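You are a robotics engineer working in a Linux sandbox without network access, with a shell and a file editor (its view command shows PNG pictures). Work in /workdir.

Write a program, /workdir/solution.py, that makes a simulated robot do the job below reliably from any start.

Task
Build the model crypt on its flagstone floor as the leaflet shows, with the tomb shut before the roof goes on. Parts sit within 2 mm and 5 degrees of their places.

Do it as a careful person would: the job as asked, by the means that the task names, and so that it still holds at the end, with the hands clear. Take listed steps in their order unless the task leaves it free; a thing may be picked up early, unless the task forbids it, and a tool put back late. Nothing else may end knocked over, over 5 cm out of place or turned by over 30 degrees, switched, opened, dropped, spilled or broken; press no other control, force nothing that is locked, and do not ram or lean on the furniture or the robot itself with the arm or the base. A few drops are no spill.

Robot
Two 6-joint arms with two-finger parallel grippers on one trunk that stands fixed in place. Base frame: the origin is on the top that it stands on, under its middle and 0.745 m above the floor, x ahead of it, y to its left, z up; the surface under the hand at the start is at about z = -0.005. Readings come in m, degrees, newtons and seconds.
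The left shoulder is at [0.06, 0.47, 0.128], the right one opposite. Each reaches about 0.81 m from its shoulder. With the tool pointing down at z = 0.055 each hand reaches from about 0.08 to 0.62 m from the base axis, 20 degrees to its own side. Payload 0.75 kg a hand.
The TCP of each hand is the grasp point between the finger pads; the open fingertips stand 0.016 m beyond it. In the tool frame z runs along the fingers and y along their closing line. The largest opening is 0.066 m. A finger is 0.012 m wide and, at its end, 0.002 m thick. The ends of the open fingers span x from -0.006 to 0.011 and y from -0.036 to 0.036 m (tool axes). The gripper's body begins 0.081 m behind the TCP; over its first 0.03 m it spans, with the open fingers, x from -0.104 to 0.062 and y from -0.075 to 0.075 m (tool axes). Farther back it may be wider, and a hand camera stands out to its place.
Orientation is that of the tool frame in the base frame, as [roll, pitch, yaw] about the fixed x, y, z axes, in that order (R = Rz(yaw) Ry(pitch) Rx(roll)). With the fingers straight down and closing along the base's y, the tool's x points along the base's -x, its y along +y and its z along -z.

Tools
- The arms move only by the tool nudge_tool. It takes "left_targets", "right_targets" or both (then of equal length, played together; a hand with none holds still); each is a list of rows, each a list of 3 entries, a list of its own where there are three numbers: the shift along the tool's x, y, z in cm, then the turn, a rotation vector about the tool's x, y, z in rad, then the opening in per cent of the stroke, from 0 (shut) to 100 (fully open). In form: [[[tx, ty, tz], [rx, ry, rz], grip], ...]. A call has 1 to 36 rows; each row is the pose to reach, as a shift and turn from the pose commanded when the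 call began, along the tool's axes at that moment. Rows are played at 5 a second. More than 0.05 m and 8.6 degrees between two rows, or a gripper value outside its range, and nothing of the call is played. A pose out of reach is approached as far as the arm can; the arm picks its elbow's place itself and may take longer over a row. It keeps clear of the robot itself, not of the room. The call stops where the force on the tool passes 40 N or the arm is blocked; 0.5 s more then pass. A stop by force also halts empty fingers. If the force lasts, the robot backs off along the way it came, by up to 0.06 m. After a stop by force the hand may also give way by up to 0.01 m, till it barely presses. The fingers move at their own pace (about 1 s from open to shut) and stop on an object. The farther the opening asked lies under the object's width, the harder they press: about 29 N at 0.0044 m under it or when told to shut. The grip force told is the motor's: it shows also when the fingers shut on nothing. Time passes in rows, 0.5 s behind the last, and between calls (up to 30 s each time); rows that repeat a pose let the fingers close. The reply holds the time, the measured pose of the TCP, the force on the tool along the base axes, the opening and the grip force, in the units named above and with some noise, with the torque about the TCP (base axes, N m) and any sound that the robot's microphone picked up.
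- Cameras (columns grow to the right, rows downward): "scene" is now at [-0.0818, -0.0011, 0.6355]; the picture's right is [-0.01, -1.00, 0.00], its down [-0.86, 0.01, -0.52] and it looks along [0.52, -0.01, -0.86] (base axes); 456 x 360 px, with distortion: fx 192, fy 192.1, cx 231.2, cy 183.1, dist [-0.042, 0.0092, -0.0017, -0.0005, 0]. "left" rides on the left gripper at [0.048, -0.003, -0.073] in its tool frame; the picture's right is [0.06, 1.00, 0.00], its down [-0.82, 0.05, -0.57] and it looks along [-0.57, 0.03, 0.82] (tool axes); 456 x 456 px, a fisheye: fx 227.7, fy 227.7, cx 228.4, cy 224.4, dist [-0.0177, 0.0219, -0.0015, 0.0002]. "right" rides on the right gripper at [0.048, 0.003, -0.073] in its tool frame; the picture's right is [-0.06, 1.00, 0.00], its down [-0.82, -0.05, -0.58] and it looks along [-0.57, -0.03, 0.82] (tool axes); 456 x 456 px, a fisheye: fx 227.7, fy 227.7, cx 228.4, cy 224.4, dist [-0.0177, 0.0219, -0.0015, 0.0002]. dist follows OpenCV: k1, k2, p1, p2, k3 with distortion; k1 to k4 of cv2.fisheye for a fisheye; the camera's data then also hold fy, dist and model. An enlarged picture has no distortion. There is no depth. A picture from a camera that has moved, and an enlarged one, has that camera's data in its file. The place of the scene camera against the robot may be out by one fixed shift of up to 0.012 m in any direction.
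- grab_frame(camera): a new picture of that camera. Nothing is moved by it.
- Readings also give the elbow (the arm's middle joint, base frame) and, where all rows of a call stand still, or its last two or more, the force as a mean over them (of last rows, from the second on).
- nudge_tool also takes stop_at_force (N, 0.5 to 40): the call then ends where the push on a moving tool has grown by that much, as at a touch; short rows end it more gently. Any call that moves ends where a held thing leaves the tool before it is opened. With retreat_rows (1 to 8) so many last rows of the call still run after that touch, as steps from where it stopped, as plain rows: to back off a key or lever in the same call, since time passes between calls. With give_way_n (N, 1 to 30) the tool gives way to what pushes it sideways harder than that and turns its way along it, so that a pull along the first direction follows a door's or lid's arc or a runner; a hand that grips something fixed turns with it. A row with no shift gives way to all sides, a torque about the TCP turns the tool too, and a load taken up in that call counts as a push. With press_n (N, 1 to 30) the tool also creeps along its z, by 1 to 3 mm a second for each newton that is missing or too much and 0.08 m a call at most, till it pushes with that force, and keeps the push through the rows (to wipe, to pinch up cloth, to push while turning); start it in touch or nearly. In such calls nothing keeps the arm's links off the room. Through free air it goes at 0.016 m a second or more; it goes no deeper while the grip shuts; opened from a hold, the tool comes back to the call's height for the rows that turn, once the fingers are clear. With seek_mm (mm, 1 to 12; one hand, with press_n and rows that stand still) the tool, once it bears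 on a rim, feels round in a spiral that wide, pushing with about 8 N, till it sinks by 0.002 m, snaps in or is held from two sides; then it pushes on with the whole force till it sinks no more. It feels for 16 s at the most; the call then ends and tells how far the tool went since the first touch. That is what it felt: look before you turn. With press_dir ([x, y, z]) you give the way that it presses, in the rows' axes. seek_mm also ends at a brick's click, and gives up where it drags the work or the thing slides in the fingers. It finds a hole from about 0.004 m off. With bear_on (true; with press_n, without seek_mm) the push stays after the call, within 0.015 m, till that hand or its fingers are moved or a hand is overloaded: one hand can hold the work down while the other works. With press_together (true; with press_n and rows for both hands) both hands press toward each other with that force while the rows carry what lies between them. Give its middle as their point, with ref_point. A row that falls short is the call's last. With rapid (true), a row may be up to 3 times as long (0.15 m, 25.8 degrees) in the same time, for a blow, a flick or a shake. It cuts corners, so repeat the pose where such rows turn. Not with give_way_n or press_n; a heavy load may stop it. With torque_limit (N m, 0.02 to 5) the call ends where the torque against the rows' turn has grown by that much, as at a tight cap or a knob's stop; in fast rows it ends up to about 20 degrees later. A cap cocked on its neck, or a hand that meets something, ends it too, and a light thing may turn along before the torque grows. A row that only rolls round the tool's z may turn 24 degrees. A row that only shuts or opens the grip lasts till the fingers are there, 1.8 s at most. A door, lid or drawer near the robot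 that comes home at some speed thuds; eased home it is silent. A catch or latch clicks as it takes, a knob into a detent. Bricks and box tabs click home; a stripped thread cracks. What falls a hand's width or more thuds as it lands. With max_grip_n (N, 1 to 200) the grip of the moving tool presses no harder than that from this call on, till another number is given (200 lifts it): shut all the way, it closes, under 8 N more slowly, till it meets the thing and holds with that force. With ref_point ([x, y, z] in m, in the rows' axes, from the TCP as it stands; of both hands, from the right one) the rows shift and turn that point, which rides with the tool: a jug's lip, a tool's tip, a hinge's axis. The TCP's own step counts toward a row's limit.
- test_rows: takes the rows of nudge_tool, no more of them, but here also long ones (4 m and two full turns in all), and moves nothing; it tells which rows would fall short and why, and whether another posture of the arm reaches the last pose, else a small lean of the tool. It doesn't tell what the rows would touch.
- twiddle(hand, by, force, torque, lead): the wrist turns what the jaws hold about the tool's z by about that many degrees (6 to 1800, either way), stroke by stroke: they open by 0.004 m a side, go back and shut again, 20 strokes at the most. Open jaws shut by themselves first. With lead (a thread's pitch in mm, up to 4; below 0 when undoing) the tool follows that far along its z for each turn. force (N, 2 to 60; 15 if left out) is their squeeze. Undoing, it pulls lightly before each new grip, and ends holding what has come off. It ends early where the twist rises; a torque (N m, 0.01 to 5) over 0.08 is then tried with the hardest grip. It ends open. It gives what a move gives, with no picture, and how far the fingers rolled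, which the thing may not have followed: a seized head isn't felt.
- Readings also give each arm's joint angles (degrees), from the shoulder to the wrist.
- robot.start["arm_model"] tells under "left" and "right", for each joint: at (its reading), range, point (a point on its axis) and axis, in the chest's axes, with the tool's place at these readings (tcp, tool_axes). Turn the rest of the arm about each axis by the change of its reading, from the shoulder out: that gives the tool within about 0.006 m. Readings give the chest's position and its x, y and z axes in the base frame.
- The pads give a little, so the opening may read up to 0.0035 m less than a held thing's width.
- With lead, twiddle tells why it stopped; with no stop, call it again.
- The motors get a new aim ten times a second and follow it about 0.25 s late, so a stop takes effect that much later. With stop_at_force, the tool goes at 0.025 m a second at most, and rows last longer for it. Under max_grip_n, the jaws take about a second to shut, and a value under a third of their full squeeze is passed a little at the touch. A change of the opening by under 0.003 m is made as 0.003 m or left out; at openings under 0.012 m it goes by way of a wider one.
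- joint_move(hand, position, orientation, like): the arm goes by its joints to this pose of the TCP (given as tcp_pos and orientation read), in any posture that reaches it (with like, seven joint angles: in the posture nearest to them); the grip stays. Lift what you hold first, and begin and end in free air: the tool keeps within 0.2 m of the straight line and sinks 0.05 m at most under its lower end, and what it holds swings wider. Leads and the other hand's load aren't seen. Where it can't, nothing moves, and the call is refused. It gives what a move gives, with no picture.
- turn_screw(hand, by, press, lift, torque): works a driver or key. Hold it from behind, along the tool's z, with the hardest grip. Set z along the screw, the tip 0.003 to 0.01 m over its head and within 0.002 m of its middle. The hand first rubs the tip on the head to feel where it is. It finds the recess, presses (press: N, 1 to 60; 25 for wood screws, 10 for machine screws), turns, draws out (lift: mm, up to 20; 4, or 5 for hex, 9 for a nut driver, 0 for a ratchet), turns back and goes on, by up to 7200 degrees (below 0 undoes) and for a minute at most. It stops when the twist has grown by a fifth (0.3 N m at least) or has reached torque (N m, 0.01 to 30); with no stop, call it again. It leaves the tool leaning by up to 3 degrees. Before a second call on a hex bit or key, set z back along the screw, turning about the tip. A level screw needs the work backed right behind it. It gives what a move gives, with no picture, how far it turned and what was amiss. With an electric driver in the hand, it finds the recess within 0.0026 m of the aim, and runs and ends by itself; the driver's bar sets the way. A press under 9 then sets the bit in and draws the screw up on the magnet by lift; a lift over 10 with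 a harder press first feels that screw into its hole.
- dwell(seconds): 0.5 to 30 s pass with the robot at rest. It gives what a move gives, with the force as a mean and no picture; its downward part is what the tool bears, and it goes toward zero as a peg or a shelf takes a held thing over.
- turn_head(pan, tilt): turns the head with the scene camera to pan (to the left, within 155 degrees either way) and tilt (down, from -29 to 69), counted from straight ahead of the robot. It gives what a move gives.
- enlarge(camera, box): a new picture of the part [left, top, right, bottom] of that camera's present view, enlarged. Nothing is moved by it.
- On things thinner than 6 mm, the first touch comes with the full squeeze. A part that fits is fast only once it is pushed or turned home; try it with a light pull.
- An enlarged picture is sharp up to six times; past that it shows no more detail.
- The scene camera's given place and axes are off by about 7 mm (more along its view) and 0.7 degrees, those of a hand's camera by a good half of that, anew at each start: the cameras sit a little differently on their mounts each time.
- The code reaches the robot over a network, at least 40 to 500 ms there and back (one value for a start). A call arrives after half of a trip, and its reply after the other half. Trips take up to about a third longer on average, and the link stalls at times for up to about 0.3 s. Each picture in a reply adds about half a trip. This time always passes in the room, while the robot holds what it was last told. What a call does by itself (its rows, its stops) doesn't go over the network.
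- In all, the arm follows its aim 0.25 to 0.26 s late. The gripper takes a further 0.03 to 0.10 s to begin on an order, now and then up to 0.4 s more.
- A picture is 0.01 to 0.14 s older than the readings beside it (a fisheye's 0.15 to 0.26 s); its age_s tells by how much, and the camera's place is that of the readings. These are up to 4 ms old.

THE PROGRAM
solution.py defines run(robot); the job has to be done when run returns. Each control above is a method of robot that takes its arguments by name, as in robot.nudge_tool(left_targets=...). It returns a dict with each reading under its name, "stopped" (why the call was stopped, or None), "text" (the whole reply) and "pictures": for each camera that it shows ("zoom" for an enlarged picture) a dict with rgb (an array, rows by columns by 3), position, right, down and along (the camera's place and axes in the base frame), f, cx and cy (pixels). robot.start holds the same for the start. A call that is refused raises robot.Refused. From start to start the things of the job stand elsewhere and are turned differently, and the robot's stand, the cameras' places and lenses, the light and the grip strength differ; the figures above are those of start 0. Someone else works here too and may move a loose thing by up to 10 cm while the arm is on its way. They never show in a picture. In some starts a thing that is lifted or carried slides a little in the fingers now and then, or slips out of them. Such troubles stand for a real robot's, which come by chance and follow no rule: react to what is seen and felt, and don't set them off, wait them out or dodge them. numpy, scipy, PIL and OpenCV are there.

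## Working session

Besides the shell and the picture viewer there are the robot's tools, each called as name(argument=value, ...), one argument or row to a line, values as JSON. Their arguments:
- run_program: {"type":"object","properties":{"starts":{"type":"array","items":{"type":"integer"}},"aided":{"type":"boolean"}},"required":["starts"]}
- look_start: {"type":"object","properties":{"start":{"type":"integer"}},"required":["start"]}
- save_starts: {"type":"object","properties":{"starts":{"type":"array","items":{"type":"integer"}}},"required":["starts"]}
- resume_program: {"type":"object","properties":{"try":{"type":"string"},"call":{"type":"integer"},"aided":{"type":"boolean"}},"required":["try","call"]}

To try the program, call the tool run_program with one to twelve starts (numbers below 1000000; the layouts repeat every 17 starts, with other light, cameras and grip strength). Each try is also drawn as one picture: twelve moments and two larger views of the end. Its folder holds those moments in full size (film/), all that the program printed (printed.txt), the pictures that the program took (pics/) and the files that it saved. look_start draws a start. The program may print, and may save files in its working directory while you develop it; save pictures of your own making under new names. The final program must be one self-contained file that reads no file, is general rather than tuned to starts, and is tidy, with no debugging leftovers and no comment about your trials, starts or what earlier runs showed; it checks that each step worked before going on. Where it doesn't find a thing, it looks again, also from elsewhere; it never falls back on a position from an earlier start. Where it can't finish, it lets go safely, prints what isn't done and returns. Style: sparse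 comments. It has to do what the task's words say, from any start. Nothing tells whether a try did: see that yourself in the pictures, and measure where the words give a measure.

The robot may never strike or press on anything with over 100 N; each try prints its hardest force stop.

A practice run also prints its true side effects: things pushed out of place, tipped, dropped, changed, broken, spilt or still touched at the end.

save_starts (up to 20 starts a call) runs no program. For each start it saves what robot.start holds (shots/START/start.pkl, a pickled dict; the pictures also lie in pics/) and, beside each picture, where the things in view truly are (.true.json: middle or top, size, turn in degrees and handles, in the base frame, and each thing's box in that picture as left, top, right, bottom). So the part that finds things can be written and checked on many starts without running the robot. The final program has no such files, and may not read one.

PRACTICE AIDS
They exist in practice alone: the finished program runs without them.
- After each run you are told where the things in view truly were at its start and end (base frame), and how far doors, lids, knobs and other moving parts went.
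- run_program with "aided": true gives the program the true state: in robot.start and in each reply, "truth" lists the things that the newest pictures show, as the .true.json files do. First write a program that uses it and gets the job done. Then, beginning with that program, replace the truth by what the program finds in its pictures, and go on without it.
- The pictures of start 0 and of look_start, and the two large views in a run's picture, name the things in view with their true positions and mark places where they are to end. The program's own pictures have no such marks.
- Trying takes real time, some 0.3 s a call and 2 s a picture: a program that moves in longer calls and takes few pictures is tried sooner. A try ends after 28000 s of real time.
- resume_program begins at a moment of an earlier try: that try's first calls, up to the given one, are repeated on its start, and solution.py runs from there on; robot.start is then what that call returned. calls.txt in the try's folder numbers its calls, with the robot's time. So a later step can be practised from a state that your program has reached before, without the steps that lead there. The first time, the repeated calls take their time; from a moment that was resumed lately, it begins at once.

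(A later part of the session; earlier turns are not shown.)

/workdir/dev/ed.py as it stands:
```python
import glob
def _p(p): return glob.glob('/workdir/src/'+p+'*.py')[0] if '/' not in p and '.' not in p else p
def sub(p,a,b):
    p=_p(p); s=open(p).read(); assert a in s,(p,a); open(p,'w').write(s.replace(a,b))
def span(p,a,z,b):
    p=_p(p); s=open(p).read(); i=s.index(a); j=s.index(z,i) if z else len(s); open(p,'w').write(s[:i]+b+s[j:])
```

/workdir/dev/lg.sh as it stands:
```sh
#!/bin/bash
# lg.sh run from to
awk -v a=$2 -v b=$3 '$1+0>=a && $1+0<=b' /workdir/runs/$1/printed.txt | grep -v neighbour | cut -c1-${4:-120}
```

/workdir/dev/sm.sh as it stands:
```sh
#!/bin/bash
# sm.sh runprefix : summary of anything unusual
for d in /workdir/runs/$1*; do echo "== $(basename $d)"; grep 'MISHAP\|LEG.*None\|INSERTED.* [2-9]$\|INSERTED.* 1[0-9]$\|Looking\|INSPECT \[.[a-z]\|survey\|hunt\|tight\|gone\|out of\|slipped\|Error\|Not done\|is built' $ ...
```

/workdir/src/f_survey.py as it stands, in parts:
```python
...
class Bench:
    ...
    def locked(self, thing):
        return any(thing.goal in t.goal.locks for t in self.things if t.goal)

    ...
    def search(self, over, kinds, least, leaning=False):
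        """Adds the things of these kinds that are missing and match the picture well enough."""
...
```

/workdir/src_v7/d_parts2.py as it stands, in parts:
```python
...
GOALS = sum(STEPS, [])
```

run_program(
  starts=[135,136,137,138,139,140,141,142],
)

```text
start 135: the program ran to its end; ended at 882 s after 561 calls; force stops 0; side effects: none; picture: runs/041_start135/film.png
truly, at the start (base frame, m): crypt floor middle [0.393, -0.037, 0.01], turned -90.0 degrees; crypt pillar middle [0.22, 0.018, 0.037], turned -50.0 degrees; crypt pillar middle [0.199, -0.048, 0.037], turned -170.0 degrees; crypt pillar middle [0.124, 0.039, 0.003], turned 71.0 degrees; crypt pillar middle [0.26, 0.248, 0.044], turned -87.0 degrees; crypt pillar middle [0.213, 0.1, 0.037], turned -154.0 degrees; crypt pillar middle [0.275, 0.05, 0.037], turned 74.0 degrees; plain wall middle [0.446, 0.185, 0.035], turned -87.0 degrees; window wall middle [0.337, -0.251, 0.035], turned -87.0 degrees; window wall middle [0.396, 0.183, 0.035], turned -87.0 degrees; plain wall middle [0.287, -0.253, 0.035], turned -87.0 degrees; barred wall middle [0.346, 0.18, 0.035], turned -87.0 degrees; door wall middle [0.237, -0.255, 0.035], turned -87.0 degrees; stone tomb middle [0.3, 0.313, 0.012], turned -87.0 degrees; tomb lid middle [0.401, 0.319, 0.011], turned 150.0 degrees; stone well middle [0.117, 0.149, 0.004], turned 171.0 degrees
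truly, at the end (base frame, m): crypt floor middle [0.393, -0.037, 0.01], turned -90.0 degrees; crypt pillar middle [0.438, -0.117, 0.045], turned -90.0 degrees; crypt pillar middle [0.358, -0.117, 0.045], turned 90.0 degrees; crypt pillar middle [0.358, -0.038, 0.045], turned 0.0 degrees; crypt pillar middle [0.358, 0.042, 0.045], turned -179.0 degrees; crypt pillar middle [0.438, 0.043, 0.045], turned -90.0 degrees; crypt pillar middle [0.438, -0.037, 0.045], turned 0.0 degrees; plain wall middle [0.438, 0.002, 0.045], turned -90.0 degrees; window wall middle [0.438, -0.077, 0.045], turned -90.0 degrees; window wall middle [0.398, 0.043, 0.045], turned 0.0 degrees; plain wall middle [0.398, -0.117, 0.045], turned -180.0 degrees; barred wall middle [0.358, 0.002, 0.045], turned -90.0 degrees; door wall middle [0.358, -0.078, 0.045], turned -90.0 degrees; stone tomb middle [0.398, 0.002, 0.024], turned 90.0 degrees; tomb lid middle [0.399, 0.003, 0.037], turned 90.0 degrees; stone well middle [0.399, -0.077, 0.025], turned 135.0 degrees
d pillar 0.36 0.36 0.46 [0.2 0.1 0.4] 0.13
874   seated pillar 0.20 0.20 0.37 [0.2 0.1 1.0] 0.06
874   seated pillar 0.00 0.00 0.00 [0.0 0.0 0.0] 0.00
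874   seated brazier 0.72 0.72 1.00 [0.5 0.4 0.0] 0.46
874   seated plain wall 0.04 0.04 0.02 [0.0 0.0 0.0] -0.02
874   seated brazier 0.49 0.49 0.89 [0.2 0.1 0.1] -0.09
874 INSPECT ['pillar'] k178
878   crypt 0.48 0.56 700 [-0.2 0.6 0.6 -0.0 0.1 -0.0]
878   seated pillar 0.29 0.29 0.41 [0.1 0.1 0.8] -0.11
878 INSPECT [] k179
The crypt is built.

start 136: the program ran to its end; ended at 1060 s after 593 calls; force stops 0; side effects: none; picture: runs/041_start136/film.png
truly, at the start (base frame, m): crypt floor middle [0.428, 0.025, 0.013], turned 89.0 degrees; crypt pillar middle [0.286, 0.022, 0.04], turned 66.0 degrees; crypt pillar middle [0.143, 0.215, 0.006], turned -32.0 degrees; crypt pillar middle [0.24, -0.036, 0.04], turned -88.0 degrees; crypt pillar middle [0.282, 0.321, 0.047], turned -88.0 degrees; crypt pillar middle [0.24, 0.136, 0.015], turned 36.0 degrees; crypt pillar middle [0.184, 0.104, 0.031], turned 97.0 degrees; plain wall middle [0.468, 0.255, 0.038], turned -88.0 degrees; window wall middle [0.351, -0.179, 0.038], turned -88.0 degrees; window wall middle [0.418, 0.254, 0.038], turned -88.0 degrees; plain wall middle [0.301, -0.18, 0.038], turned -88.0 degrees; barred wall middle [0.368, 0.252, 0.038], turned -88.0 degrees; door wall middle [0.251, -0.182, 0.038], turned -88.0 degrees; stone tomb middle [0.323, 0.386, 0.015], turned -88.0 degrees; tomb lid middle [0.47, 0.43, 0.014], turned -170.0 degrees; stone well middle [0.099, 0.324, 0.007], turned 124.0 degrees
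truly, at the end (base frame, m): crypt floor middle [0.428, 0.025, 0.013], turned 89.0 degrees; crypt pillar middle [0.383, 0.026, 0.048], turned 89.0 degrees; crypt pillar middle [0.463, 0.025, 0.048], turned 89.0 degrees; crypt pillar middle [0.381, -0.054, 0.048], turned -92.0 degrees; crypt pillar middle [0.465, 0.104, 0.048], turned -91.0 degrees; crypt pillar middle [0.461, -0.056, 0.048], turned -91.0 degrees; crypt pillar middle [0.385, 0.107, 0.048], turned 89.0 degrees; plain wall middle [0.426, 0.105, 0.048], turned -1.0 degrees; window wall middle [0.422, -0.054, 0.048], turned 179.0 degrees; window wall middle [0.384, 0.066, 0.048], turned -92.0 degrees; plain wall middle [0.382, -0.014, 0.048], turned -91.0 degrees; barred wall middle [0.462, -0.016, 0.048], turned -91.0 degrees; door wall middle [0.464, 0.064, 0.048], turned -91.0 degrees; stone tomb middle [0.423, -0.015, 0.027], turned 88.0 degrees; tomb lid middle [0.423, -0.015, 0.04], turned -92.0 degrees; stone well middle [0.424, 0.065, 0.028], turned 88.0 degrees
09
1040   seated brazier 0.70 0.78 0.49 [0.5 0.7 0.5] 0.11
1040   seated pillar 0.30 0.30 0.41 [0.1 0.1 0.1] -0.05
1040 INSPECT ['plain wall'] k177
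1044   crypt 0.49 0.52 700 [-0.2 0.0 0.4 0.1 0.2 0.0]
1044   seated plain wall 0.00 0.00 0.00 [0.0 0.0 0.0] 0.00
1044 INSPECT ['plain wall'] k178
1055   crypt 0.51 0.58 700 [-0.1 -0.1 0.1 0.1 -0.1 -0.0]
1055   seated plain wall 0.24 0.31 0.34 [2.1 0.4 5.1] 0.15
1055 INSPECT ['plain wall'] k179
The plain wall is out of its place.
The crypt is built.

start 137: the program ran to its end; ended at 843 s after 536 calls; force stops 0; side effects: none; picture: runs/041_start137/film.png
truly, at the start (base frame, m): crypt floor middle [0.4, 0.037, 0.008], turned 175.0 degrees; crypt pillar middle [0.173, 0.158, 0.026], turned 29.0 degrees; crypt pillar middle [0.177, 0.294, 0.026], turned -71.0 degrees; crypt pillar middle [0.139, 0.19, 0.001], turned -53.0 degrees; crypt pillar middle [0.283, 0.328, 0.042], turned -91.0 degrees; crypt pillar middle [0.256, 0.161, 0.035], turned 33.0 degrees; crypt pillar middle [0.221, 0.095, 0.035], turned 101.0 degrees; plain wall middle [0.465, 0.252, 0.033], turned -91.0 degrees; window wall middle [0.325, -0.175, 0.033], turned -91.0 degrees; window wall middle [0.415, 0.253, 0.033], turned -91.0 degrees; plain wall middle [0.275, -0.173, 0.033], turned -91.0 degrees; barred wall middle [0.365, 0.255, 0.033], turned -91.0 degrees; door wall middle [0.225, -0.172, 0.033], turned -91.0 degrees; stone tomb middle [0.319, 0.408, 0.01], turned -68.0 degrees; tomb lid middle [0.46, 0.387, 0.01], turned -15.0 degrees; stone well middle [0.208, 0.4, 0.011], turned -24.0 degrees
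truly, at the end (base frame, m): crypt floor middle [0.4, 0.037, 0.008], turned 175.0 degrees; crypt pillar middle [0.397, -0.008, 0.043], turned -5.0 degrees; crypt pillar middle [0.324, 0.078, 0.043], turned -95.0 degrees; crypt pillar middle [0.317, -0.002, 0.043], turned 85.0 degrees; crypt pillar middle [0.403, 0.071, 0.043], turned -94.0 degrees; crypt pillar middle [0.483, 0.065, 0.043], turned 87.0 degrees; crypt pillar middle [0.476, -0.015, 0.043], turned 85.0 degrees; plain wall middle [0.436, -0.011, 0.043], turned 175.0 degrees; window wall middle [0.48, 0.025, 0.043], turned -95.0 degrees; window wall middle [0.357, -0.005, 0.043], turned -4.0 degrees; plain wall middle [0.321, 0.038, 0.043], turned -95.0 degrees; barred wall middle [0.443, 0.068, 0.043], turned -5.0 degrees; door wall middle [0.364, 0.075, 0.043], turned -6.0 degrees; stone tomb middle [0.44, 0.028, 0.022], turned 175.0 degrees; tomb lid middle [0.44, 0.027, 0.036], turned 175.0 degrees; stone well middle [0.36, 0.034, 0.023], turned 10.0 degrees
0.0] 0.00
837   seated pillar 0.27 0.27 0.35 [0.4 0.0 0.3] -0.00
837   seated pillar 0.00 0.00 0.00 [0.0 0.0 0.0] 0.00
837   seated brazier 0.74 0.74 0.90 [0.3 0.3 0.0] 0.36
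837   seated pillar 0.45 0.45 0.40 [0.2 0.2 0.2] 0.20
837   seated battlement 0.58 0.58 0.87 [0.8 0.3 0.5] -0.34
837   seated battlement 0.63 0.63 0.89 [0.3 0.2 0.4] -0.17
837   seated plain wall 0.32 0.32 0.50 [0.2 0.0 0.4] 0.04
837   seated brazier 0.64 0.64 1.00 [0.4 0.2 0.1] 0.18
837 INSPECT [] k163
The crypt is built.

start 138: the program ran to its end; ended at 1070 s after 578 calls; force stops 0; side effects: none; picture: runs/041_start138/film.png
truly, at the start (base frame, m): crypt floor middle [0.414, -0.023, 0.01], turned -8.0 degrees; crypt pillar middle [0.139, 0.236, 0.003], turned -72.0 degrees; crypt pillar middle [0.199, 0.13, 0.037], turned 177.0 degrees; crypt pillar middle [0.301, 0.094, 0.037], turned -28.0 degrees; crypt pillar middle [0.213, 0.045, 0.037], turned -125.0 degrees; crypt pillar middle [0.322, 0.113, 0.012], turned -109.0 degrees; crypt pillar middle [0.239, 0.147, 0.037], turned -15.0 degrees; plain wall middle [0.464, 0.241, 0.035], turned -85.0 degrees; window wall middle [0.374, -0.199, 0.035], turned -85.0 degrees; window wall middle [0.414, 0.236, 0.035], turned -85.0 degrees; plain wall middle [0.324, -0.204, 0.035], turned -85.0 degrees; barred wall middle [0.364, 0.231, 0.035], turned -85.0 degrees; door wall middle [0.274, -0.209, 0.035], turned -85.0 degrees; stone tomb middle [0.312, 0.362, 0.012], turned -85.0 degrees; tomb lid middle [0.412, 0.373, 0.012], turned -37.0 degrees; stone well middle [0.093, 0.272, 0.004], turned 106.0 degrees
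truly, at the end (base frame, m): crypt floor middle [0.414, -0.023, 0.01], turned -8.0 degrees; crypt pillar middle [0.5, 0.011, 0.045], turned 82.0 degrees; crypt pillar middle [0.42, 0.021, 0.045], turned 172.0 degrees; crypt pillar middle [0.489, -0.069, 0.045], turned -8.0 degrees; crypt pillar middle [0.409, -0.058, 0.045], turned -98.0 degrees; crypt pillar middle [0.33, -0.047, 0.045], turned -9.0 degrees; crypt pillar middle [0.341, 0.032, 0.045], turned -97.0 degrees; plain wall middle [0.38, 0.027, 0.045], turned -8.0 degrees; window wall middle [0.336, -0.007, 0.045], turned -98.0 degrees; window wall middle [0.459, 0.016, 0.045], turned -8.0 degrees; plain wall middle [0.494, -0.029, 0.045], turned 82.0 degrees; barred wall middle [0.37, -0.053, 0.045], turned 172.0 degrees; door wall middle [0.449, -0.064, 0.045], turned 172.0 degrees; stone tomb middle [0.375, -0.013, 0.024], turned 172.0 degrees; tomb lid middle [0.376, -0.012, 0.038], turned 172.0 degrees; stone well middle [0.455, -0.024, 0.025], turned -23.0 degrees
0.00
1064   seated battlement 0.59 0.59 0.57 [0.3 0.3 1.3] -0.32
1064   seated battlement 0.51 0.59 0.87 [0.3 0.1 1.2] -1.21
1064   seated brazier 0.66 0.66 1.00 [0.4 0.6 0.0] 0.76
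1064   seated pillar 0.32 0.32 0.48 [0.8 0.4 0.6] -0.39
1064   seated brazier 0.67 0.73 0.67 [0.7 0.8 0.5] 0.25
1064   seated pillar 0.49 0.49 0.49 [0.2 0.2 0.6] 0.25
1064   seated pillar 0.00 0.00 0.00 [0.0 0.0 0.0] 0.00
1064   seated pillar 0.38 0.38 0.56 [0.2 0.0 0.5] 0.02
1064 INSPECT [] k175
The crypt is built.

start 139: the program ran to its end; ended at 919 s after 572 calls; force stops 0; side effects: none; picture: runs/041_start139/film.png
truly, at the start (base frame, m): crypt floor middle [0.438, -0.018, 0.017], turned -85.0 degrees; crypt pillar middle [0.283, -0.038, 0.044], turned -118.0 degrees; crypt pillar middle [0.277, -0.13, 0.044], turned -135.0 degrees; crypt pillar middle [0.32, -0.129, 0.044], turned 108.0 degrees; crypt pillar middle [0.151, -0.066, 0.01], turned -66.0 degrees; crypt pillar middle [0.236, 0.116, 0.044], turned 105.0 degrees; crypt pillar middle [0.316, 0.017, 0.044], turned -157.0 degrees; plain wall middle [0.463, 0.203, 0.042], turned -86.0 degrees; window wall middle [0.365, -0.235, 0.042], turned -86.0 degrees; window wall middle [0.414, 0.199, 0.042], turned -86.0 degrees; plain wall middle [0.315, -0.239, 0.042], turned -86.0 degrees; barred wall middle [0.364, 0.196, 0.042], turned -86.0 degrees; door wall middle [0.265, -0.242, 0.042], turned -86.0 degrees; stone tomb middle [0.303, 0.374, 0.019], turned -94.0 degrees; tomb lid middle [0.334, 0.311, 0.018], turned 157.0 degrees; stone well middle [0.14, 0.356, 0.011], turned 67.0 degrees
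truly, at the end (base frame, m): crypt floor middle [0.438, -0.019, 0.017], turned -85.0 degrees; crypt pillar middle [0.404, -0.022, 0.052], turned -85.0 degrees; crypt pillar middle [0.491, -0.094, 0.052], turned -175.0 degrees; crypt pillar middle [0.411, -0.101, 0.052], turned 95.0 degrees; crypt pillar middle [0.483, -0.014, 0.052], turned -174.0 degrees; crypt pillar middle [0.396, 0.058, 0.052], turned 95.0 degrees; crypt pillar middle [0.476, 0.065, 0.052], turned -174.0 degrees; plain wall middle [0.479, 0.025, 0.052], turned -85.0 degrees; window wall middle [0.487, -0.054, 0.052], turned 96.0 degrees; plain wall middle [0.451, -0.098, 0.052], turned -174.0 degrees; barred wall middle [0.4, 0.018, 0.052], turned -84.0 degrees; door wall middle [0.408, -0.061, 0.052], turned -85.0 degrees; stone tomb middle [0.439, 0.022, 0.031], turned -85.0 degrees; tomb lid middle [0.439, 0.023, 0.044], turned 95.0 degrees; stone well middle [0.448, -0.058, 0.032], turned -129.0 degrees; crypt roof middle [0.439, 0.022, 0.099], turned -85.0 degrees
.36 0.36 0.45 [0.3 0.0 0.5] 0.05
900   seated pillar 0.34 0.34 0.70 [0.3 0.1 1.7] 0.08
900   seated battlement 0.45 0.54 0.38 [1.0 0.5 1.1] 0.39
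900 INSPECT ['pillar'] k164
904   crypt 0.45 0.52 700 [-0.5 0.5 -0.3 0.0 0.1 0.0]
904   seated pillar 0.28 0.37 0.40 [1.3 1.5 5.3] -0.20
904 INSPECT ['pillar'] k165
914   crypt 0.58 0.60 700 [0.7 -0.2 0.1 -0.2 0.2 -0.1]
914   seated pillar 0.00 0.00 0.00 [0.0 0.0 0.0] 0.00
914 INSPECT ['pillar'] k166
The pillar is out of its place.
The crypt is built.

start 140: the program ran to its end; ended at 1148 s after 548 calls; force stops 0; side effects: none; picture: runs/041_start140/film.png
truly, at the start (base frame, m): crypt floor middle [0.407, 0.009, 0.008], turned -99.0 degrees; crypt pillar middle [0.179, 0.167, 0.027], turned -97.0 degrees; crypt pillar middle [0.145, 0.237, 0.001], turned -112.0 degrees; crypt pillar middle [0.225, -0.026, 0.036], turned -155.0 degrees; crypt pillar middle [0.152, 0.104, 0.001], turned 64.0 degrees; crypt pillar middle [0.246, 0.001, 0.01], turned 62.0 degrees; crypt pillar middle [0.214, 0.091, 0.01], turned -14.0 degrees; plain wall middle [0.47, 0.22, 0.033], turned -86.0 degrees; window wall middle [0.368, -0.217, 0.033], turned -86.0 degrees; window wall middle [0.42, 0.217, 0.033], turned -86.0 degrees; plain wall middle [0.318, -0.22, 0.033], turned -86.0 degrees; barred wall middle [0.37, 0.214, 0.033], turned -86.0 degrees; door wall middle [0.268, -0.224, 0.033], turned -86.0 degrees; stone tomb middle [0.323, 0.371, 0.01], turned -3.0 degrees; tomb lid middle [0.417, 0.325, 0.01], turned -19.0 degrees; stone well middle [0.046, 0.26, 0.002], turned -21.0 degrees
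truly, at the end (base frame, m): crypt floor middle [0.407, 0.009, 0.008], turned -99.0 degrees; crypt pillar middle [0.463, 0.081, 0.044], turned -9.0 degrees; crypt pillar middle [0.451, 0.002, 0.044], turned 81.0 degrees; crypt pillar middle [0.384, 0.093, 0.044], turned -99.0 degrees; crypt pillar middle [0.36, -0.065, 0.044], turned 171.0 degrees; crypt pillar middle [0.439, -0.077, 0.044], turned 81.0 degrees; crypt pillar middle [0.372, 0.014, 0.044], turned 81.0 degrees; plain wall middle [0.457, 0.041, 0.043], turned 81.0 degrees; window wall middle [0.445, -0.037, 0.043], turned 81.0 degrees; window wall middle [0.424, 0.087, 0.043], turned -9.0 degrees; plain wall middle [0.4, -0.071, 0.043], turned 171.0 degrees; barred wall middle [0.378, 0.053, 0.043], turned -99.0 degrees; door wall middle [0.366, -0.025, 0.043], turned -99.0 degrees; stone tomb middle [0.418, 0.047, 0.022], turned 81.0 degrees; tomb lid middle [0.419, 0.047, 0.036], turned 81.0 degrees; stone well middle [0.406, -0.032, 0.023], turned 171.0 degrees
 0.02
1140   seated pillar 0.00 0.00 0.00 [0.0 0.0 0.0] 0.00
1140   seated battlement 0.52 0.52 0.50 [0.7 0.4 0.7] 0.45
1140   seated brazier 0.53 0.53 0.92 [1.1 0.4 0.2] 0.28
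1140   seated pillar 0.00 0.00 0.00 [0.0 0.0 0.0] 0.00
1140   seated pillar 0.46 0.46 0.48 [0.3 0.1 0.2] 0.13
1140   seated battlement 0.54 0.54 0.96 [0.5 0.0 1.0] -0.00
1140   seated brazier 0.62 0.72 0.85 [1.0 0.7 0.4] -0.13
1140   seated pillar 0.35 0.35 0.69 [0.5 0.1 0.7] 0.12
1140 INSPECT [] k167
The crypt is built.

start 141: the program ran to its end; ended at 1049 s after 603 calls; force stops 0; side effects: none; picture: runs/041_start141/film.png
truly, at the start (base frame, m): crypt floor middle [0.406, -0.002, 0.017], turned -94.0 degrees; crypt pillar middle [0.24, 0.271, 0.051], turned -91.0 degrees; crypt pillar middle [0.206, 0.062, 0.044], turned -177.0 degrees; crypt pillar middle [0.23, 0.121, 0.044], turned -7.0 degrees; crypt pillar middle [0.141, 0.236, 0.01], turned 80.0 degrees; crypt pillar middle [0.296, 0.121, 0.044], turned -138.0 degrees; crypt pillar middle [0.277, 0.068, 0.044], turned -173.0 degrees; plain wall middle [0.476, 0.197, 0.042], turned -91.0 degrees; window wall middle [0.342, -0.232, 0.042], turned -91.0 degrees; window wall middle [0.426, 0.197, 0.042], turned -91.0 degrees; plain wall middle [0.292, -0.232, 0.042], turned -91.0 degrees; barred wall middle [0.376, 0.197, 0.042], turned -91.0 degrees; door wall middle [0.242, -0.231, 0.042], turned -91.0 degrees; stone tomb middle [0.338, 0.333, 0.019], turned -91.0 degrees; tomb lid middle [0.443, 0.363, 0.018], turned -48.0 degrees; stone well middle [0.269, 0.381, 0.02], turned 175.0 degrees
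truly, at the end (base frame, m): crypt floor middle [0.406, -0.002, 0.017], turned -94.0 degrees; crypt pillar middle [0.376, 0.081, 0.052], turned -94.0 degrees; crypt pillar middle [0.366, -0.079, 0.052], turned 176.0 degrees; crypt pillar middle [0.371, 0.001, 0.052], turned -3.0 degrees; crypt pillar middle [0.451, -0.005, 0.052], turned -3.0 degrees; crypt pillar middle [0.456, 0.075, 0.052], turned -94.0 degrees; crypt pillar middle [0.446, -0.084, 0.052], turned 176.0 degrees; plain wall middle [0.453, 0.035, 0.052], turned -94.0 degrees; window wall middle [0.448, -0.045, 0.052], turned 87.0 degrees; window wall middle [0.416, 0.078, 0.052], turned -4.0 degrees; plain wall middle [0.406, -0.082, 0.052], turned 176.0 degrees; barred wall middle [0.373, 0.041, 0.052], turned -94.0 degrees; door wall middle [0.368, -0.039, 0.052], turned -94.0 degrees; stone tomb middle [0.414, 0.038, 0.031], turned -94.0 degrees; tomb lid middle [0.414, 0.037, 0.044], turned -94.0 degrees; stone well middle [0.409, -0.042, 0.032], turned 86.0 degrees
.44 0.44 0.38 [0.3 0.1 1.0] -0.14
1039   seated battlement 0.55 0.55 0.47 [0.4 0.2 0.6] 0.29
1039   seated brazier 0.67 0.67 1.00 [0.5 0.3 0.1] 0.35
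1039   seated pillar 0.41 0.41 0.45 [0.1 0.1 0.8] -0.06
1039   seated pillar 0.00 0.00 0.00 [0.0 0.0 0.0] 0.00
1039   seated brazier 0.52 0.52 1.00 [0.5 0.1 0.1] 0.10
1039 INSPECT ['pillar'] k191
1044   crypt 0.48 0.55 700 [-0.0 0.3 -0.2 -0.0 0.1 -0.0]
1044   seated pillar 0.33 0.33 0.42 [0.2 0.1 0.2] -0.11
1044 INSPECT [] k192
The crypt is built.

start 142: the program ran to its end; ended at 1077 s after 574 calls; force stops 0; side effects: none; picture: runs/041_start142/film.png
truly, at the start (base frame, m): crypt floor middle [0.335, -0.003, 0.008], turned -88.0 degrees; crypt pillar middle [0.29, 0.14, 0.035], turned -105.0 degrees; crypt pillar middle [0.233, 0.129, 0.035], turned -73.0 degrees; crypt pillar middle [0.228, -0.045, 0.035], turned -143.0 degrees; crypt pillar middle [0.157, 0.238, 0.001], turned 49.0 degrees; crypt pillar middle [0.226, 0.042, 0.035], turned -40.0 degrees; crypt pillar middle [0.143, -0.142, 0.001], turned -80.0 degrees; plain wall middle [0.468, 0.216, 0.033], turned -88.0 degrees; window wall middle [0.351, -0.217, 0.033], turned -88.0 degrees; window wall middle [0.418, 0.215, 0.033], turned -88.0 degrees; plain wall middle [0.301, -0.219, 0.033], turned -88.0 degrees; barred wall middle [0.368, 0.213, 0.033], turned -88.0 degrees; door wall middle [0.251, -0.22, 0.033], turned -88.0 degrees; stone tomb middle [0.321, 0.378, 0.01], turned 121.0 degrees; tomb lid middle [0.51, 0.338, 0.009], turned 158.0 degrees; stone well middle [0.149, 0.015, 0.002], turned -48.0 degrees
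truly, at the end (base frame, m): crypt floor middle [0.335, -0.003, 0.008], turned -88.0 degrees; crypt pillar middle [0.377, 0.078, 0.043], turned -178.0 degrees; crypt pillar middle [0.297, 0.076, 0.043], turned -89.0 degrees; crypt pillar middle [0.303, -0.084, 0.043], turned -89.0 degrees; crypt pillar middle [0.383, -0.081, 0.043], turned -88.0 degrees; crypt pillar middle [0.3, -0.004, 0.043], turned 1.0 degrees; crypt pillar middle [0.38, -0.002, 0.043], turned -178.0 degrees; plain wall middle [0.379, 0.038, 0.043], turned -88.0 degrees; window wall middle [0.381, -0.041, 0.043], turned -88.0 degrees; window wall middle [0.337, 0.077, 0.043], turned 1.0 degrees; plain wall middle [0.342, -0.082, 0.043], turned -178.0 degrees; barred wall middle [0.299, 0.036, 0.043], turned -88.0 degrees; door wall middle [0.301, -0.044, 0.043], turned -88.0 degrees; stone tomb middle [0.338, 0.037, 0.022], turned 92.0 degrees; tomb lid middle [0.338, 0.037, 0.035], turned 92.0 degrees; stone well middle [0.341, -0.042, 0.023], turned -58.0 degrees
.2] -0.19
1070   seated pillar 0.31 0.87 0.15 [3.0 0.4 4.7] 0.23
1070   seated battlement 0.59 0.59 0.84 [0.1 0.1 0.6] 0.13
1070   seated battlement 0.56 0.56 0.65 [0.2 0.2 0.5] 0.22
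1070   seated well 0.61 0.61 0.91 [0.6 0.0 0.0] 0.03
1070   seated pillar 0.00 0.00 0.00 [0.0 0.0 0.0] 0.00
1070   seated pillar 0.44 0.44 0.32 [0.5 0.1 1.0] -0.14
1070   seated pillar 0.36 0.36 0.71 [0.1 0.0 0.2] 0.01
1070   seated brazier 0.55 0.55 1.00 [0.5 0.1 0.1] 0.00
1070 INSPECT [] k175
The crypt is built.
```

```bash
cd /workdir; grep -n "def inspect" -A22 src/i_build.py; dev/sm.sh 041 | cut -c1-130; python3 dev/st.py 041
```

```text
267:    def inspect(self):
268-        """Looks over the crypt, from more sides where there is doubt, and takes misplaced parts for loose again."""
269-        centre, parts = apply(self.bench.floor.T, (0, 0, 0.04)), self.bench.built[1:]
270-        near, far = sorted(self.arms, key=lambda a: norm(a.T[:3, 3] - centre))
271-        verdicts = dict.fromkeys(parts, 0)
272-        for arm, swing in ((near, 0), (near, 25), (far, 0)):
273-            view = self.look_at(arm, centre, 0.115, 0.21, swing, 20 + swing / 2)
274-            self.check_crypt(arm, view)
275-            for thing in parts:
276-                verdicts[thing] += self.check_seated(arm, view, thing)
277-            parts = [t for t in parts if verdicts[t] < 0]
278-            note('INSPECT', [t.name for t in parts], keep('inspect', view, self, arm))  #dev
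279-            if not parts:
280-                break
281-        for thing in sorted(parts, key=lambda t: -GOALS.index(t.goal)):
282-            if verdicts[thing] < -0.5:
283-                print("The %s is out of its place." % thing.name)
284-                if not self.bench.locked(thing):
285-                    thing.goal = None
286-        self.inspected = True
287-
288-    # handling
289-
== 041_start135
14 survey k1 {} []
375 LEG left pillar to None 3.40 [19.8 20.0]
536 INSERTED plain wall 2
758 INSERTED roof 2
874 INSPECT ['pillar'] k178
The crypt is built.
== 041_start136
15 survey k1 {} []
904 INSERTED battlement 5
1040 INSPECT ['plain wall'] k177
1044 INSPECT ['plain wall'] k178
1055 INSPECT ['plain wall'] k179
The plain wall is out of its place.
The crypt is built.
== 041_start137
14 survey k1 {} []
386 route is tight 42.00 22
The crypt is built.
== 041_start138
14 survey k1 {'pillar': 1} [('barred wall', 0.44)]
936 INSERTED roof 2
The crypt is built.
== 041_start139
14 survey k1 {} []
317 LEG right pillar to None 3.66 [21.8 20.0]
796 INSPECT ['pillar'] k143
799 INSPECT ['pillar'] k144
809 INSPECT ['pillar'] k145
The pillar is out of its place.
900 INSPECT ['pillar'] k164
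904 INSPECT ['pillar'] k165
914 INSPECT ['pillar'] k166
The pillar is out of its place.
The crypt is built.
== 041_start140
17 survey k1 {} [('barred wall', 0.43)]
The crypt is built.
== 041_start141
15 survey k1 {} []
513 INSERTED window wall 2
683 INSERTED window wall 2
950 LEG right brazier to None 5.88 [39.0 40.0]
Looking again: the brazier is not between the fingers
970 gone brazier 0.09 1.00
970 survey k178 {} [('brazier', 0.44)]
992 INSPECT ['pillar'] k181
1039 INSPECT ['pillar'] k191
The crypt is built.
== 041_start142
16 survey k1 {} [('brazier', 0.44)]
316 INSERTED pillar 2
417 route is tight 52.00 32
792 INSERTED door wall 2
The crypt is built.
041_start135 to -0.4 we -0.0 li 0.0 pi -0.1 pi -0.3 pi 0.5 pi -0.4 pi 0.0 pi -0.2 wa -0.3 wa -0.4(2) wa 0.4 wa -0.1 wa -0.6 wa 0.2 ro -0.9(2) ba -0.0 ba 0.1 br 0.2 br 0.3
041_start136 to -0.2 we 0.8 li 0.7 pi 0.1 pi 0.2 pi 0.1 pi 0.4 pi -0.6 pi -0.2 wa 0.4 wa -0.1 wa 0.5 wa 0.4 wa -0.2 wa 0.8 ro 0.0 ba 0.5(5) ba -0.4 br 0.9 br 0.8
041_start137 to -0.3 we -0.0 li -0.1 pi -0.1 pi 0.2 pi -0.4 pi 0.0 pi -0.3 pi 0.5 wa 0.2 wa -0.0 wa 0.1 wa 0.4 wa -0.0 wa -0.1 ro 0.2 ba 0.1 ba -0.5 br 1.4 br 1.0
041_start138 to -0.5 we 0.5 li 0.2 pi -0.1 pi -0.2 pi -0.1 pi -0.5 pi 0.4 pi -0.0 wa -0.2 wa -0.5 wa 0.7 wa 0.3 wa -0.1 wa -0.2 ro -0.5(2) ba 0.3 ba -0.2 br 0.7 br 0.8
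041_start139 to -0.0 we 0.8 li 0.6 pi 0.5 pi -0.1 pi 0.2 pi -0.7 pi -0.1 pi -0.2 wa 0.4 wa 0.2 wa 0.9 wa -0.4 wa 0.1 wa -0.3 ro -0.8 ba 0.5 ba 0.3 br 0.8 br 1.6
041_start140 to 0.0 we 0.6 li 0.1 pi -0.8 pi -0.4 pi -0.2 pi -0.6 pi -0.5 pi -0.4 wa 0.3 wa -0.2 wa 0.1 wa 0.1 wa -0.5 wa -0.4 ro -0.7 ba -0.2 ba 0.5 br 1.1 br 0.8
041_start141 to -0.1 we 0.3 li 0.6 pi -0.0 pi -0.2 pi -0.7 pi -0.2 pi -0.5 pi -0.3 wa 0.4(2) wa 0.1 wa 0.0 wa -0.3(2) wa -0.7 wa -0.6 ro -1.5 ba -0.2 ba 0.3 br 0.8 br 1.6
041_start142 to -0.2 we 0.6 li 0.4 pi -0.4(2) pi 1.0 pi -0.2 pi -0.2 pi 0.2 pi 0.2 wa 1.0 wa 0.1 wa 0.5 wa 0.2 wa -0.3(2) wa -0.0 ro -0.7 ba 0.3 ba 0.0 br 1.3 br 1.2
```

```bash
cd /workdir/dev; grep -h "seated" ../runs/041*/printed.txt | python3 -c "
import sys,re
for l in sys.stdin:
    m=re.search(r'seated (.*) ([\d.]+) ([\d.]+) ([\d.]+) \[(.*)\]',l); s,f,sh=map(float,m.group(2,3,4)); o=list(map(float,m[5].split()))
    if sh>=.2 and not(f>.24 and o[0]<1.6 and o[1]<1.8 and o[2]<4): print(l.rstrip())
"; ./lg.sh 041_start139 775 810 | grep -v "seated.*\[0\.[0-9] 0\.[0-9] [01]\.[0-9]\]" | cut -c1-140; rm -f ../pics/a.png; python3 kv.py 041_start139 1.0 3 143 -143 144 165 -165 164 && ls ../pics/a.png
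```

```text
874   seated pillar 0.20 0.20 0.37 [0.2 0.1 1.0] 0.06
1040   seated plain wall 0.20 0.20 0.35 [0.4 0.1 0.5] -0.11
1055   seated plain wall 0.24 0.31 0.34 [2.1 0.4 5.1] 0.15
789   seated battlement 0.54 0.65 0.85 [1.8 0.3 6.3] 0.48
796   seated pillar 0.21 0.21 0.37 [0.3 0.2 0.3] -0.23
799   seated pillar 0.24 0.35 0.41 [1.3 1.4 4.8] -0.57
900   seated pillar 0.22 0.22 0.37 [0.2 0.1 0.9] -0.11
904   seated pillar 0.28 0.37 0.40 [1.3 1.5 5.3] -0.20
948   seated pillar 0.21 0.21 0.45 [0.2 0.1 0.9] -0.08
992   seated pillar 0.23 0.23 0.39 [0.1 0.0 0.3] -0.02
1039   seated pillar 0.22 0.22 0.39 [0.2 0.1 0.1] -0.10
778   crypt 0.75 0.55 370 [0.4 -0.3 -0.7 -0.2 -0.0 0.1]
778   side left 0.57 0.58 [-1.8 0.1 0.2 0.3 0.2 -0.1]
778   hold 0.60 [60.0 59.9 59.9] 0.94 [-0.2 -0.1 -1.0 -0.0 -1.5 0.1] k138 k139
782   hover 2 [0.4 -0.5 -0.2] [-0.7 0.2 -0.3 0.0 -0.1 0.1]
783   crypt 0.68 0.48 372 [0.4 -0.0 -0.1 -0.0 0.0 -0.2]
783   side left 0.59 0.54 [-2.2 -0.3 0.0 0.3 0.3 0.0]
783   hold 0.62 [61.6 61.6 61.6] 0.94 [-0.1 0.1 -0.0 -0.4 -0.2 -0.2] k140 k141
783   seat 0.48 0.41 [-0.4 -0.2 0.4 -0.1 0.0 -0.0]
784   lower -3.50 [1.1 0.9 0.5 0.3 -0.8 0.2]
784 INSERTED battlement 1
789   crypt 0.68 0.54 700 [-0.4 -0.0 0.8 0.1 -0.6 0.1]
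789   seated battlement 0.54 0.65 0.85 [1.8 0.3 6.3] 0.48
796   crypt 0.44 0.52 700 [-1.5 -0.0 -1.6 -0.1 0.3 0.0]
796   seated battlement 0.51 0.51 0.85 [1.0 0.2 0.8] 0.23
796 INSPECT ['pillar'] k143
799   crypt 0.44 0.53 700 [-0.5 0.8 -0.1 0.1 0.1 -0.0]
799   seated pillar 0.24 0.35 0.41 [1.3 1.4 4.8] -0.57
799 INSPECT ['pillar'] k144
809   crypt 0.59 0.59 700 [0.4 -0.2 0.3 -0.1 0.1 -0.0]
809 INSPECT ['pillar'] k145
809 LEG right battlement to [-40.0 -40.0 62.0] 0.79 [29.7 30.0]
../pics/a.png
```

View /workdir/pics/a.png

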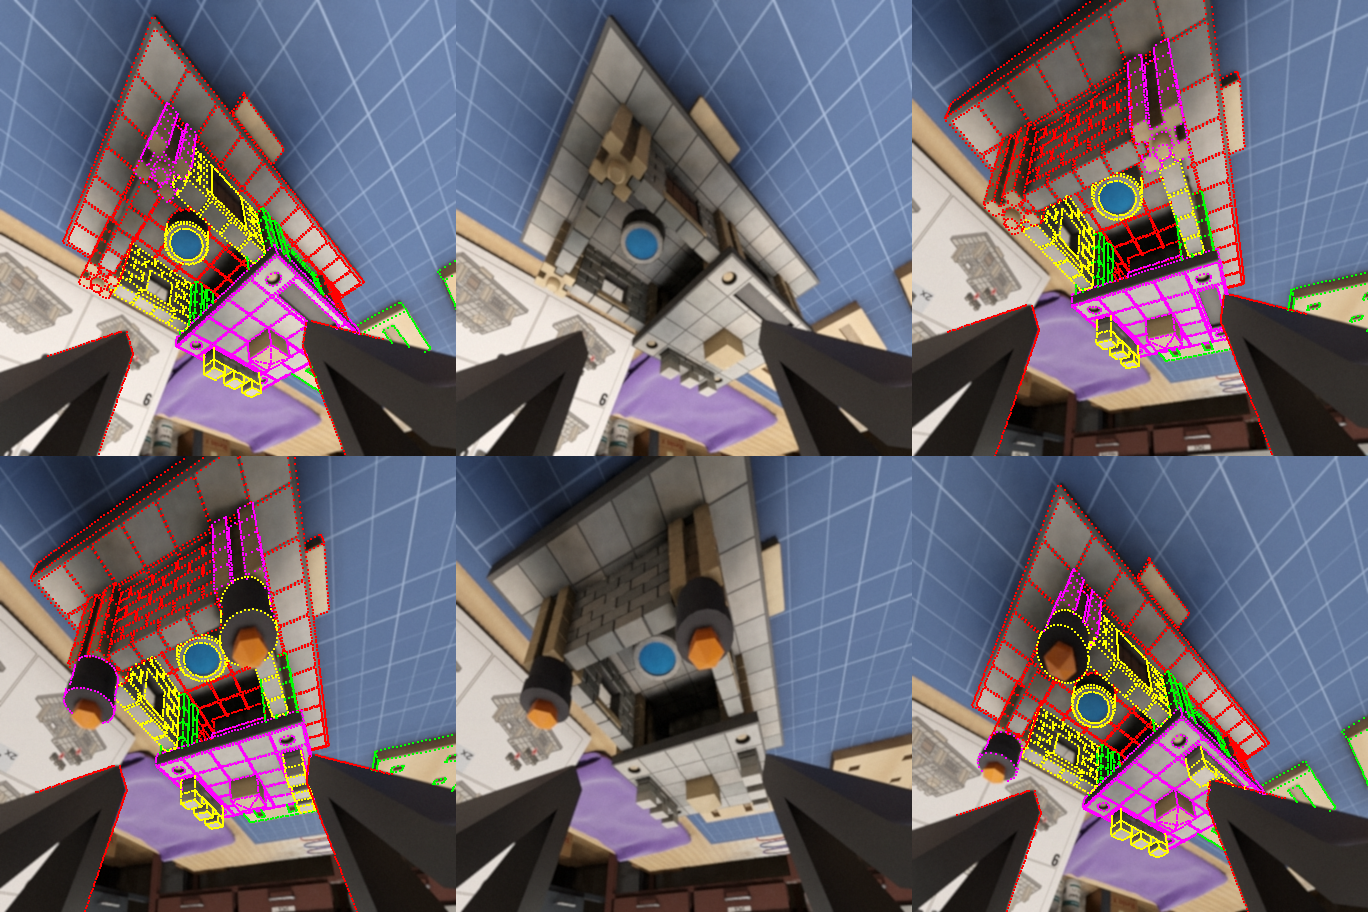

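```bash
cd /workdir/dev; python3 - <<'E'
from ed import *
sub('i','''            if not parts:
                break
        for thing in sorted(parts, key=lambda t: -GOALS.index(t.goal)):
            if verdicts[thing] < -0.5:
                print("The %s is out of its place." % thing.name)
                if not self.bench.locked(thing):
                    thing.goal = None
''','''            if all(map(self.bench.locked, parts)):  # a part that sits well vouches for those that bear it
                break
        for thing in sorted(parts, key=lambda t: -GOALS.index(t.goal)):
            if verdicts[thing] < -0.5 and not self.bench.locked(thing):
                print("The %s is out of its place." % thing.name)
                thing.goal = None
''')
E
./lg.sh 041_start136 835 910 | grep -v "seated\|  crypt\|  side" | cut -c1-140;  ./lg.sh 041_start141 945 1035 | grep -v "seated\|  crypt\|  side" | cut -c1-140; ./lg.sh 041_start138 0 200 | grep -v "seated\|  crypt\|  side\| cal " | cut -c1-140 | head -30
```

```text
838 identify battlement 0.49 0.50 1.00 [2.7 0.7 -0.6 -0.7 -2.8 -0.1] k133
842   down 0 0.43 [-0.1 -0.3 0.4 -0.0 0.0 0.1] [0.6 0.4 0.2 0.2 0.1 -0.0]
844   grip 55.10 [0.2 -0.9 -0.5 0.1 -0.1 -0.3]
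850   hold 0.50 [50.4 50.3 50.4] 0.95 [1.0 -0.0 -1.0 0.6 1.3 0.3] k134 k135
863   hover 7 [0.7 0.0 1.9] [0.9 0.1 1.7 -0.0 -0.3 0.0]
864   hold 0.48 [48.2 48.1 47.7] 0.88 [-0.8 -0.0 1.0 -0.3 -0.8 -0.3] k136 k137
864   seat 4.72 4.15 [-0.3 0.3 3.9 0.1 -4.5 0.3]
867   hold 0.46 [45.7 45.6 45.6] 0.95 [-0.1 0.2 -0.1 -0.7 -0.5 -0.2] k138 k139
871   hover 1 [-0.2 0.7 -0.5] [1.0 -0.1 1.9 -0.0 -0.3 -0.0]
872   hold 0.50 [49.6 49.5 49.4] 0.88 [0.2 -0.3 -0.2 0.8 -0.1 0.3] k140 k141
872   seat 5.10 4.80 [0.3 2.3 4.7 0.3 -1.5 -0.1]
875   hold 0.48 [47.8 47.9 47.9] 0.95 [0.3 -0.1 -0.4 0.4 0.5 0.2] k142 k143
882   hover 3 [0.8 0.1 0.6] [0.9 -0.1 2.0 -0.0 -0.2 0.0]
883   hold 0.51 [50.8 50.9 50.9] 0.88 [-0.2 0.1 0.3 0.0 0.1 0.1] k144 k145
883   seat 4.80 4.64 [0.8 -0.3 4.6 -0.1 -1.1 0.2]
886   hold 0.49 [49.0 49.1 49.1] 0.95 [0.2 -0.1 -0.2 0.2 0.1 0.1] k146 k147
891   hover 2 [0.5 0.3 -0.7] [0.5 -0.9 1.9 -0.1 -0.2 0.0]
892   hold 0.49 [49.4 49.4 49.4] 0.88 [-0.3 0.0 0.4 -0.1 -0.2 -0.0] k148 k149
892   seat 4.95 4.72 [0.9 0.9 4.6 0.1 -1.5 0.1]
895   hold 0.46 [46.5 46.6 46.5] 0.95 [-0.2 0.1 0.0 -0.2 -0.8 -0.0] k150 k151
900   hover 2 [0.1 0.4 0.8] [0.8 -0.8 0.4 -0.1 -0.2 0.1]
901   hold 0.50 [49.6 49.7 49.7] 0.82 [0.4 -0.1 -0.4 0.1 0.5 -0.2] k152 k153
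901   seat 0.82 0.71 [-0.8 -0.5 0.7 0.2 -0.2 0.2]
904   lower -3.50 [0.6 -0.1 0.5 0.1 -0.3 -0.0]
904 INSERTED battlement 5
909 LEG right battlement to [-40.0 40.0 62.0] 0.62 [15.6 20.1]
945   lower -3.50 [0.7 0.3 0.8 0.1 -0.2 -0.2]
945 INSERTED brazier 1
950 LEG right brazier to None 5.88 [39.0 40.0]
958 identify brazier 0.36 0.39 1.00 [15.0 -6.2 9.9 0.0 1.0 2.5] k177
964   down 0 0.12 [2.9 -0.4 -0.5 0.0 0.1 0.0] [1.1 -0.0 0.5 0.1 -0.5 -0.2]
970 recheck floor 0.55 [0.3 0.5 0.1 -0.4 0.3 0.0]
970 gone brazier 0.09 1.00
970 survey k178 {} [('brazier', 0.44)]
987 glance [181.1 -280.4 6.0] k179
987 identify brazier 0.54 0.53 1.00 [-1.3 -0.6 1.2 -0.0 -0.2 0.3] k180
992 INSPECT ['pillar'] k181
996 INSPECT [] k182
996 LEG right brazier to [80.0 -40.0 56.0] 1.90 [20.2 70.0]
1002 identify brazier 0.64 0.65 1.00 [0.3 0.2 -1.3 0.0 -0.2 0.0] k183
1006   down 0 0.56 [-0.0 0.2 0.1 -0.1 -0.0 -0.1] [1.1 0.4 0.4 0.2 0.1 -0.1]
1009   grip 20.60 [1.1 -0.1 -0.1 0.3 -0.1 -0.1]
1017   hold 0.68 [68.2 68.2 68.2] 0.86 [-0.5 0.1 -0.4 0.3 0.3 -0.4] k184 k185
1020   hover 1 [0.1 0.6 -0.7] [-0.1 -0.2 0.3 -0.0 -0.1 -0.0]
1021   hold 0.67 [66.7 66.7 66.7] 0.85 [0.0 -0.1 0.0 0.2 0.2 0.1] k186 k187
1021   seat 1.40 1.30 [-0.0 0.3 1.4 0.2 0.5 -0.0]
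1024   lower -5.00 [1.1 0.7 1.7 0.3 -0.4 0.0]
1024   hold 0.67 [66.6 66.7 66.7] 0.85 [0.0 -0.0 -0.1 0.1 -0.1 0.0] k188 k189
1024   seat 1.57 1.47 [0.1 0.7 1.5 0.5 -0.1 0.2]
1027   lower -3.50 [0.9 0.2 1.6 0.4 -0.5 0.1]
1027 INSERTED brazier 1
14 survey k1 {'pillar': 1} [('barred wall', 0.44)]
83 tips 0.80 [-2.1 0.5 0.5] [1.6 -2.3 3.0 0.0 0.0 0.0 -0.1 -0.3 0.1 1.8 -0.6 -2.2 4.3 -0.4 -0.7 -0.2 0.2 -0.0]
121 tips 0.82 [-2.2 -0.4 0.2] [7.4 7.5 2.2 -0.0 0.0 0.0 0.8 -0.2 -0.4 -4.1 1.7 -0.9 4.2 -3.8 -1.1 -0.1 -0.3 0.0]
125 glance [365.7 233.4 37.5] k2
125 identify barred wall 0.56 0.58 0.87 [-0.7 -0.9 -0.4 -0.8 2.1 -0.6] k3
133 glance [140.0 -190.0 4.0] k4
145 glance [192.9 -22.7 21.1] k5
151 glance [192.9 -22.7 21.1] k6
156 glance [192.9 -22.7 21.1] k7
156 follow pillar 0.46 0.71 [-0.5 -1.3 0.8 -0.2 -0.0 -0.2]
156 confirm pillar 0.15 [203.4 1.4 20.2]
195 glance [140.0 190.0 4.0] k8
The crypt is built.
                                                                                                                        
```

```bash
cd /workdir/dev; rm -f ../pics/a.png; python3 kv.py 041_start141 1.0 3 177 180 188 && ls ../pics/a.png; ./lg.sh 041_start138 190 330 | grep  "glance\|confirm\|LEG" | cut -c1-140 | head -30; grep -n "def brazier_shape" -A14 ../src/d_parts.py; grep -n "def pillar_shape" -A16 ../src/d_parts.py;  grep -h "seated brazier" ../runs/041*/printed.txt | awk '$6>0.8' | tail -40 | cut -c1-80
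```

```text
../pics/a.png
195 glance [140.0 190.0 4.0] k8
209 glance [179.4 205.4 14.6] k9
215 glance [179.4 205.4 14.6] k10
221 glance [179.4 205.4 14.6] k11
221 confirm pillar 0.15 [169.8 235.1 49.5]
256 glance [310.0 0.0 4.0] k12
269 glance [325.6 115.3 11.3] k13
275 glance [325.6 115.3 11.3] k14
281 glance [325.6 115.3 11.3] k15
281 confirm pillar 0.62 [323.2 113.9 14.3]
281 LEG left tomb to [-40.0 0.0 -4.0] 0.11 [10.1 10.0]
104:def brazier_shape():
105-    s = Shape().loft(circle(10.15, 0), circle(10.15, 17.5), smooth=True, skip=(1,), colour="dark")
106-    s.loft(circle(11, 17.5), circle(11, 22.5), smooth=True, skip=(0,), colour="dark")
107-    s.patch(circle(4.8, 0, n=12), -EZ, inside=1)
108-    rings = [circle(r, z, n=8) for r, z in ((5, 22.5), (6.2, 30.7), (0.2, 35.7))]
109-    return s.loft(*rings, lines=False, colour="flame").done()
110-
111-
112-def rack_shape(size, hole, places, style=CREASE):
113-    s = Shape().loft(oblong(*size, 0), oblong(*size, 14), colour="sand")
114-    for at in places:
115-        s.patch(oblong(*hole, 14, at), inside=1, style=style)
116-    return s.done()
117-
118-
49:def pillar_shape():
50-    s = Shape().box((-6, 6), (-6, 6), (0, 56), lines=False, colour="sand")
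51-    for x, y in itertools.product(SIDES, SIDES):
52-        s.box((x * 3.07, x * 9.92), (y * 3.07, y * 9.92), (0, 56), colour="sand")
53-    for R in (rz(k * math.pi / 2) for k in range(4)):
54-        for e, z in zip(SIDES, (0, 56)):
55-            s.edge(R @ (6, -3.07, z), R @ (6, 3.07, z), R @ EX, e * EZ)
56-            s.edge(R @ (6, e * 3.07, 0), R @ (6, e * 3.07, 56), R @ EX)
57-            for course in (14, 28, 42):
58-                joint(s, R @ (10, e * 3.07, course), R @ (10, e * 10, course), R @ EX, 0.5)
59-    s.loft(oblong(8, 8, -7), oblong(10, 10, -5.5), oblong(10, 10, 0), skip=(2,), colour="sand")
60-    return s.loft(circle(4, 56, n=12), circle(4, 61, n=12), circle(3, 63, n=12), smooth=True, colour="sand").done()
61-
62-
63-def wall_shape(opening=None, gap=0):
64-    """opening: half width and sill. gap: half width of a strip whose look is not known."""
65-    half, sill = opening or (gap, 0)
846   seated brazier 0.55 0.55 1.00 [0.8 0.4 0.2] 0.25
871   seated brazier 0.54 0.54 1.00 [0.3 0.0 0.2] -0.16
874   seated brazier 0.72 0.72 1.00 [0.5 0.4 0.0] 0.46
874   seated brazier 0.49 0.49 0.89 [0.2 0.1 0.1] -0.09
989   seated brazier 0.69 0.69 1.00 [0.5 0.4 0.2] 0.31
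1036   seated brazier 0.62 0.62 1.00 [0.5 0.6 0.3] 0.64
1040   seated brazier 0.70 0.70 1.00 [0.2 0.4 0.0] 0.46
806   seated brazier 0.70 0.70 1.00 [0.8 0.5 0.6] 0.42
834   seated brazier 0.54 0.54 1.00 [0.8 0.4 0.3] 0.14
837   seated brazier 0.74 0.74 0.90 [0.3 0.3 0.0] 0.36
837   seated brazier 0.64 0.64 1.00 [0.4 0.2 0.1] 0.18
1026   seated brazier 0.62 0.62 1.00 [0.6 0.4 0.5] 0.17
1056   seated brazier 0.68 0.68 1.00 [1.3 0.2 0.1] 0.04
1064   seated brazier 0.66 0.66 1.00 [0.4 0.6 0.0] 0.76
871   seated brazier 0.53 0.53 0.99 [0.3 0.1 0.2] 0.09
898   seated brazier 0.54 0.54 1.00 [0.9 0.3 0.2] 0.19
900   seated brazier 0.73 0.73 1.00 [0.3 0.2 0.1] 0.31
900   seated brazier 0.52 0.52 1.00 [0.7 0.3 0.1] 0.26
1094   seated brazier 0.55 0.55 0.98 [1.0 0.5 0.3] 0.35
1137   seated brazier 0.59 0.59 1.00 [1.0 0.3 0.2] 0.15
1140   seated brazier 0.53 0.53 0.92 [1.1 0.4 0.2] 0.28
1140   seated brazier 0.62 0.72 0.85 [1.0 0.7 0.4] -0.13
950   seated brazier 0.55 0.55 1.00 [1.1 0.6 0.4] 0.40
992   seated brazier 0.64 0.64 1.00 [0.7 0.3 0.0] 0.37
1032   seated brazier 0.71 0.71 1.00 [0.6 0.2 0.1] -0.04
1039   seated brazier 0.67 0.67 1.00 [0.5 0.3 0.1] 0.35
1039   seated brazier 0.52 0.52 1.00 [0.5 0.1 0.1] 0.10
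1024   seated brazier 0.69 0.69 1.00 [0.8 0.5 0.5] 0.28
1067   seated brazier 0.53 0.53 1.00 [0.6 0.1 0.2] -0.11
1070   seated brazier 0.73 0.73 1.00 [0.5 0.4 0.0] 0.41
1070   seated brazier 0.55 0.55 1.00 [0.5 0.1 0.1] 0.00
```

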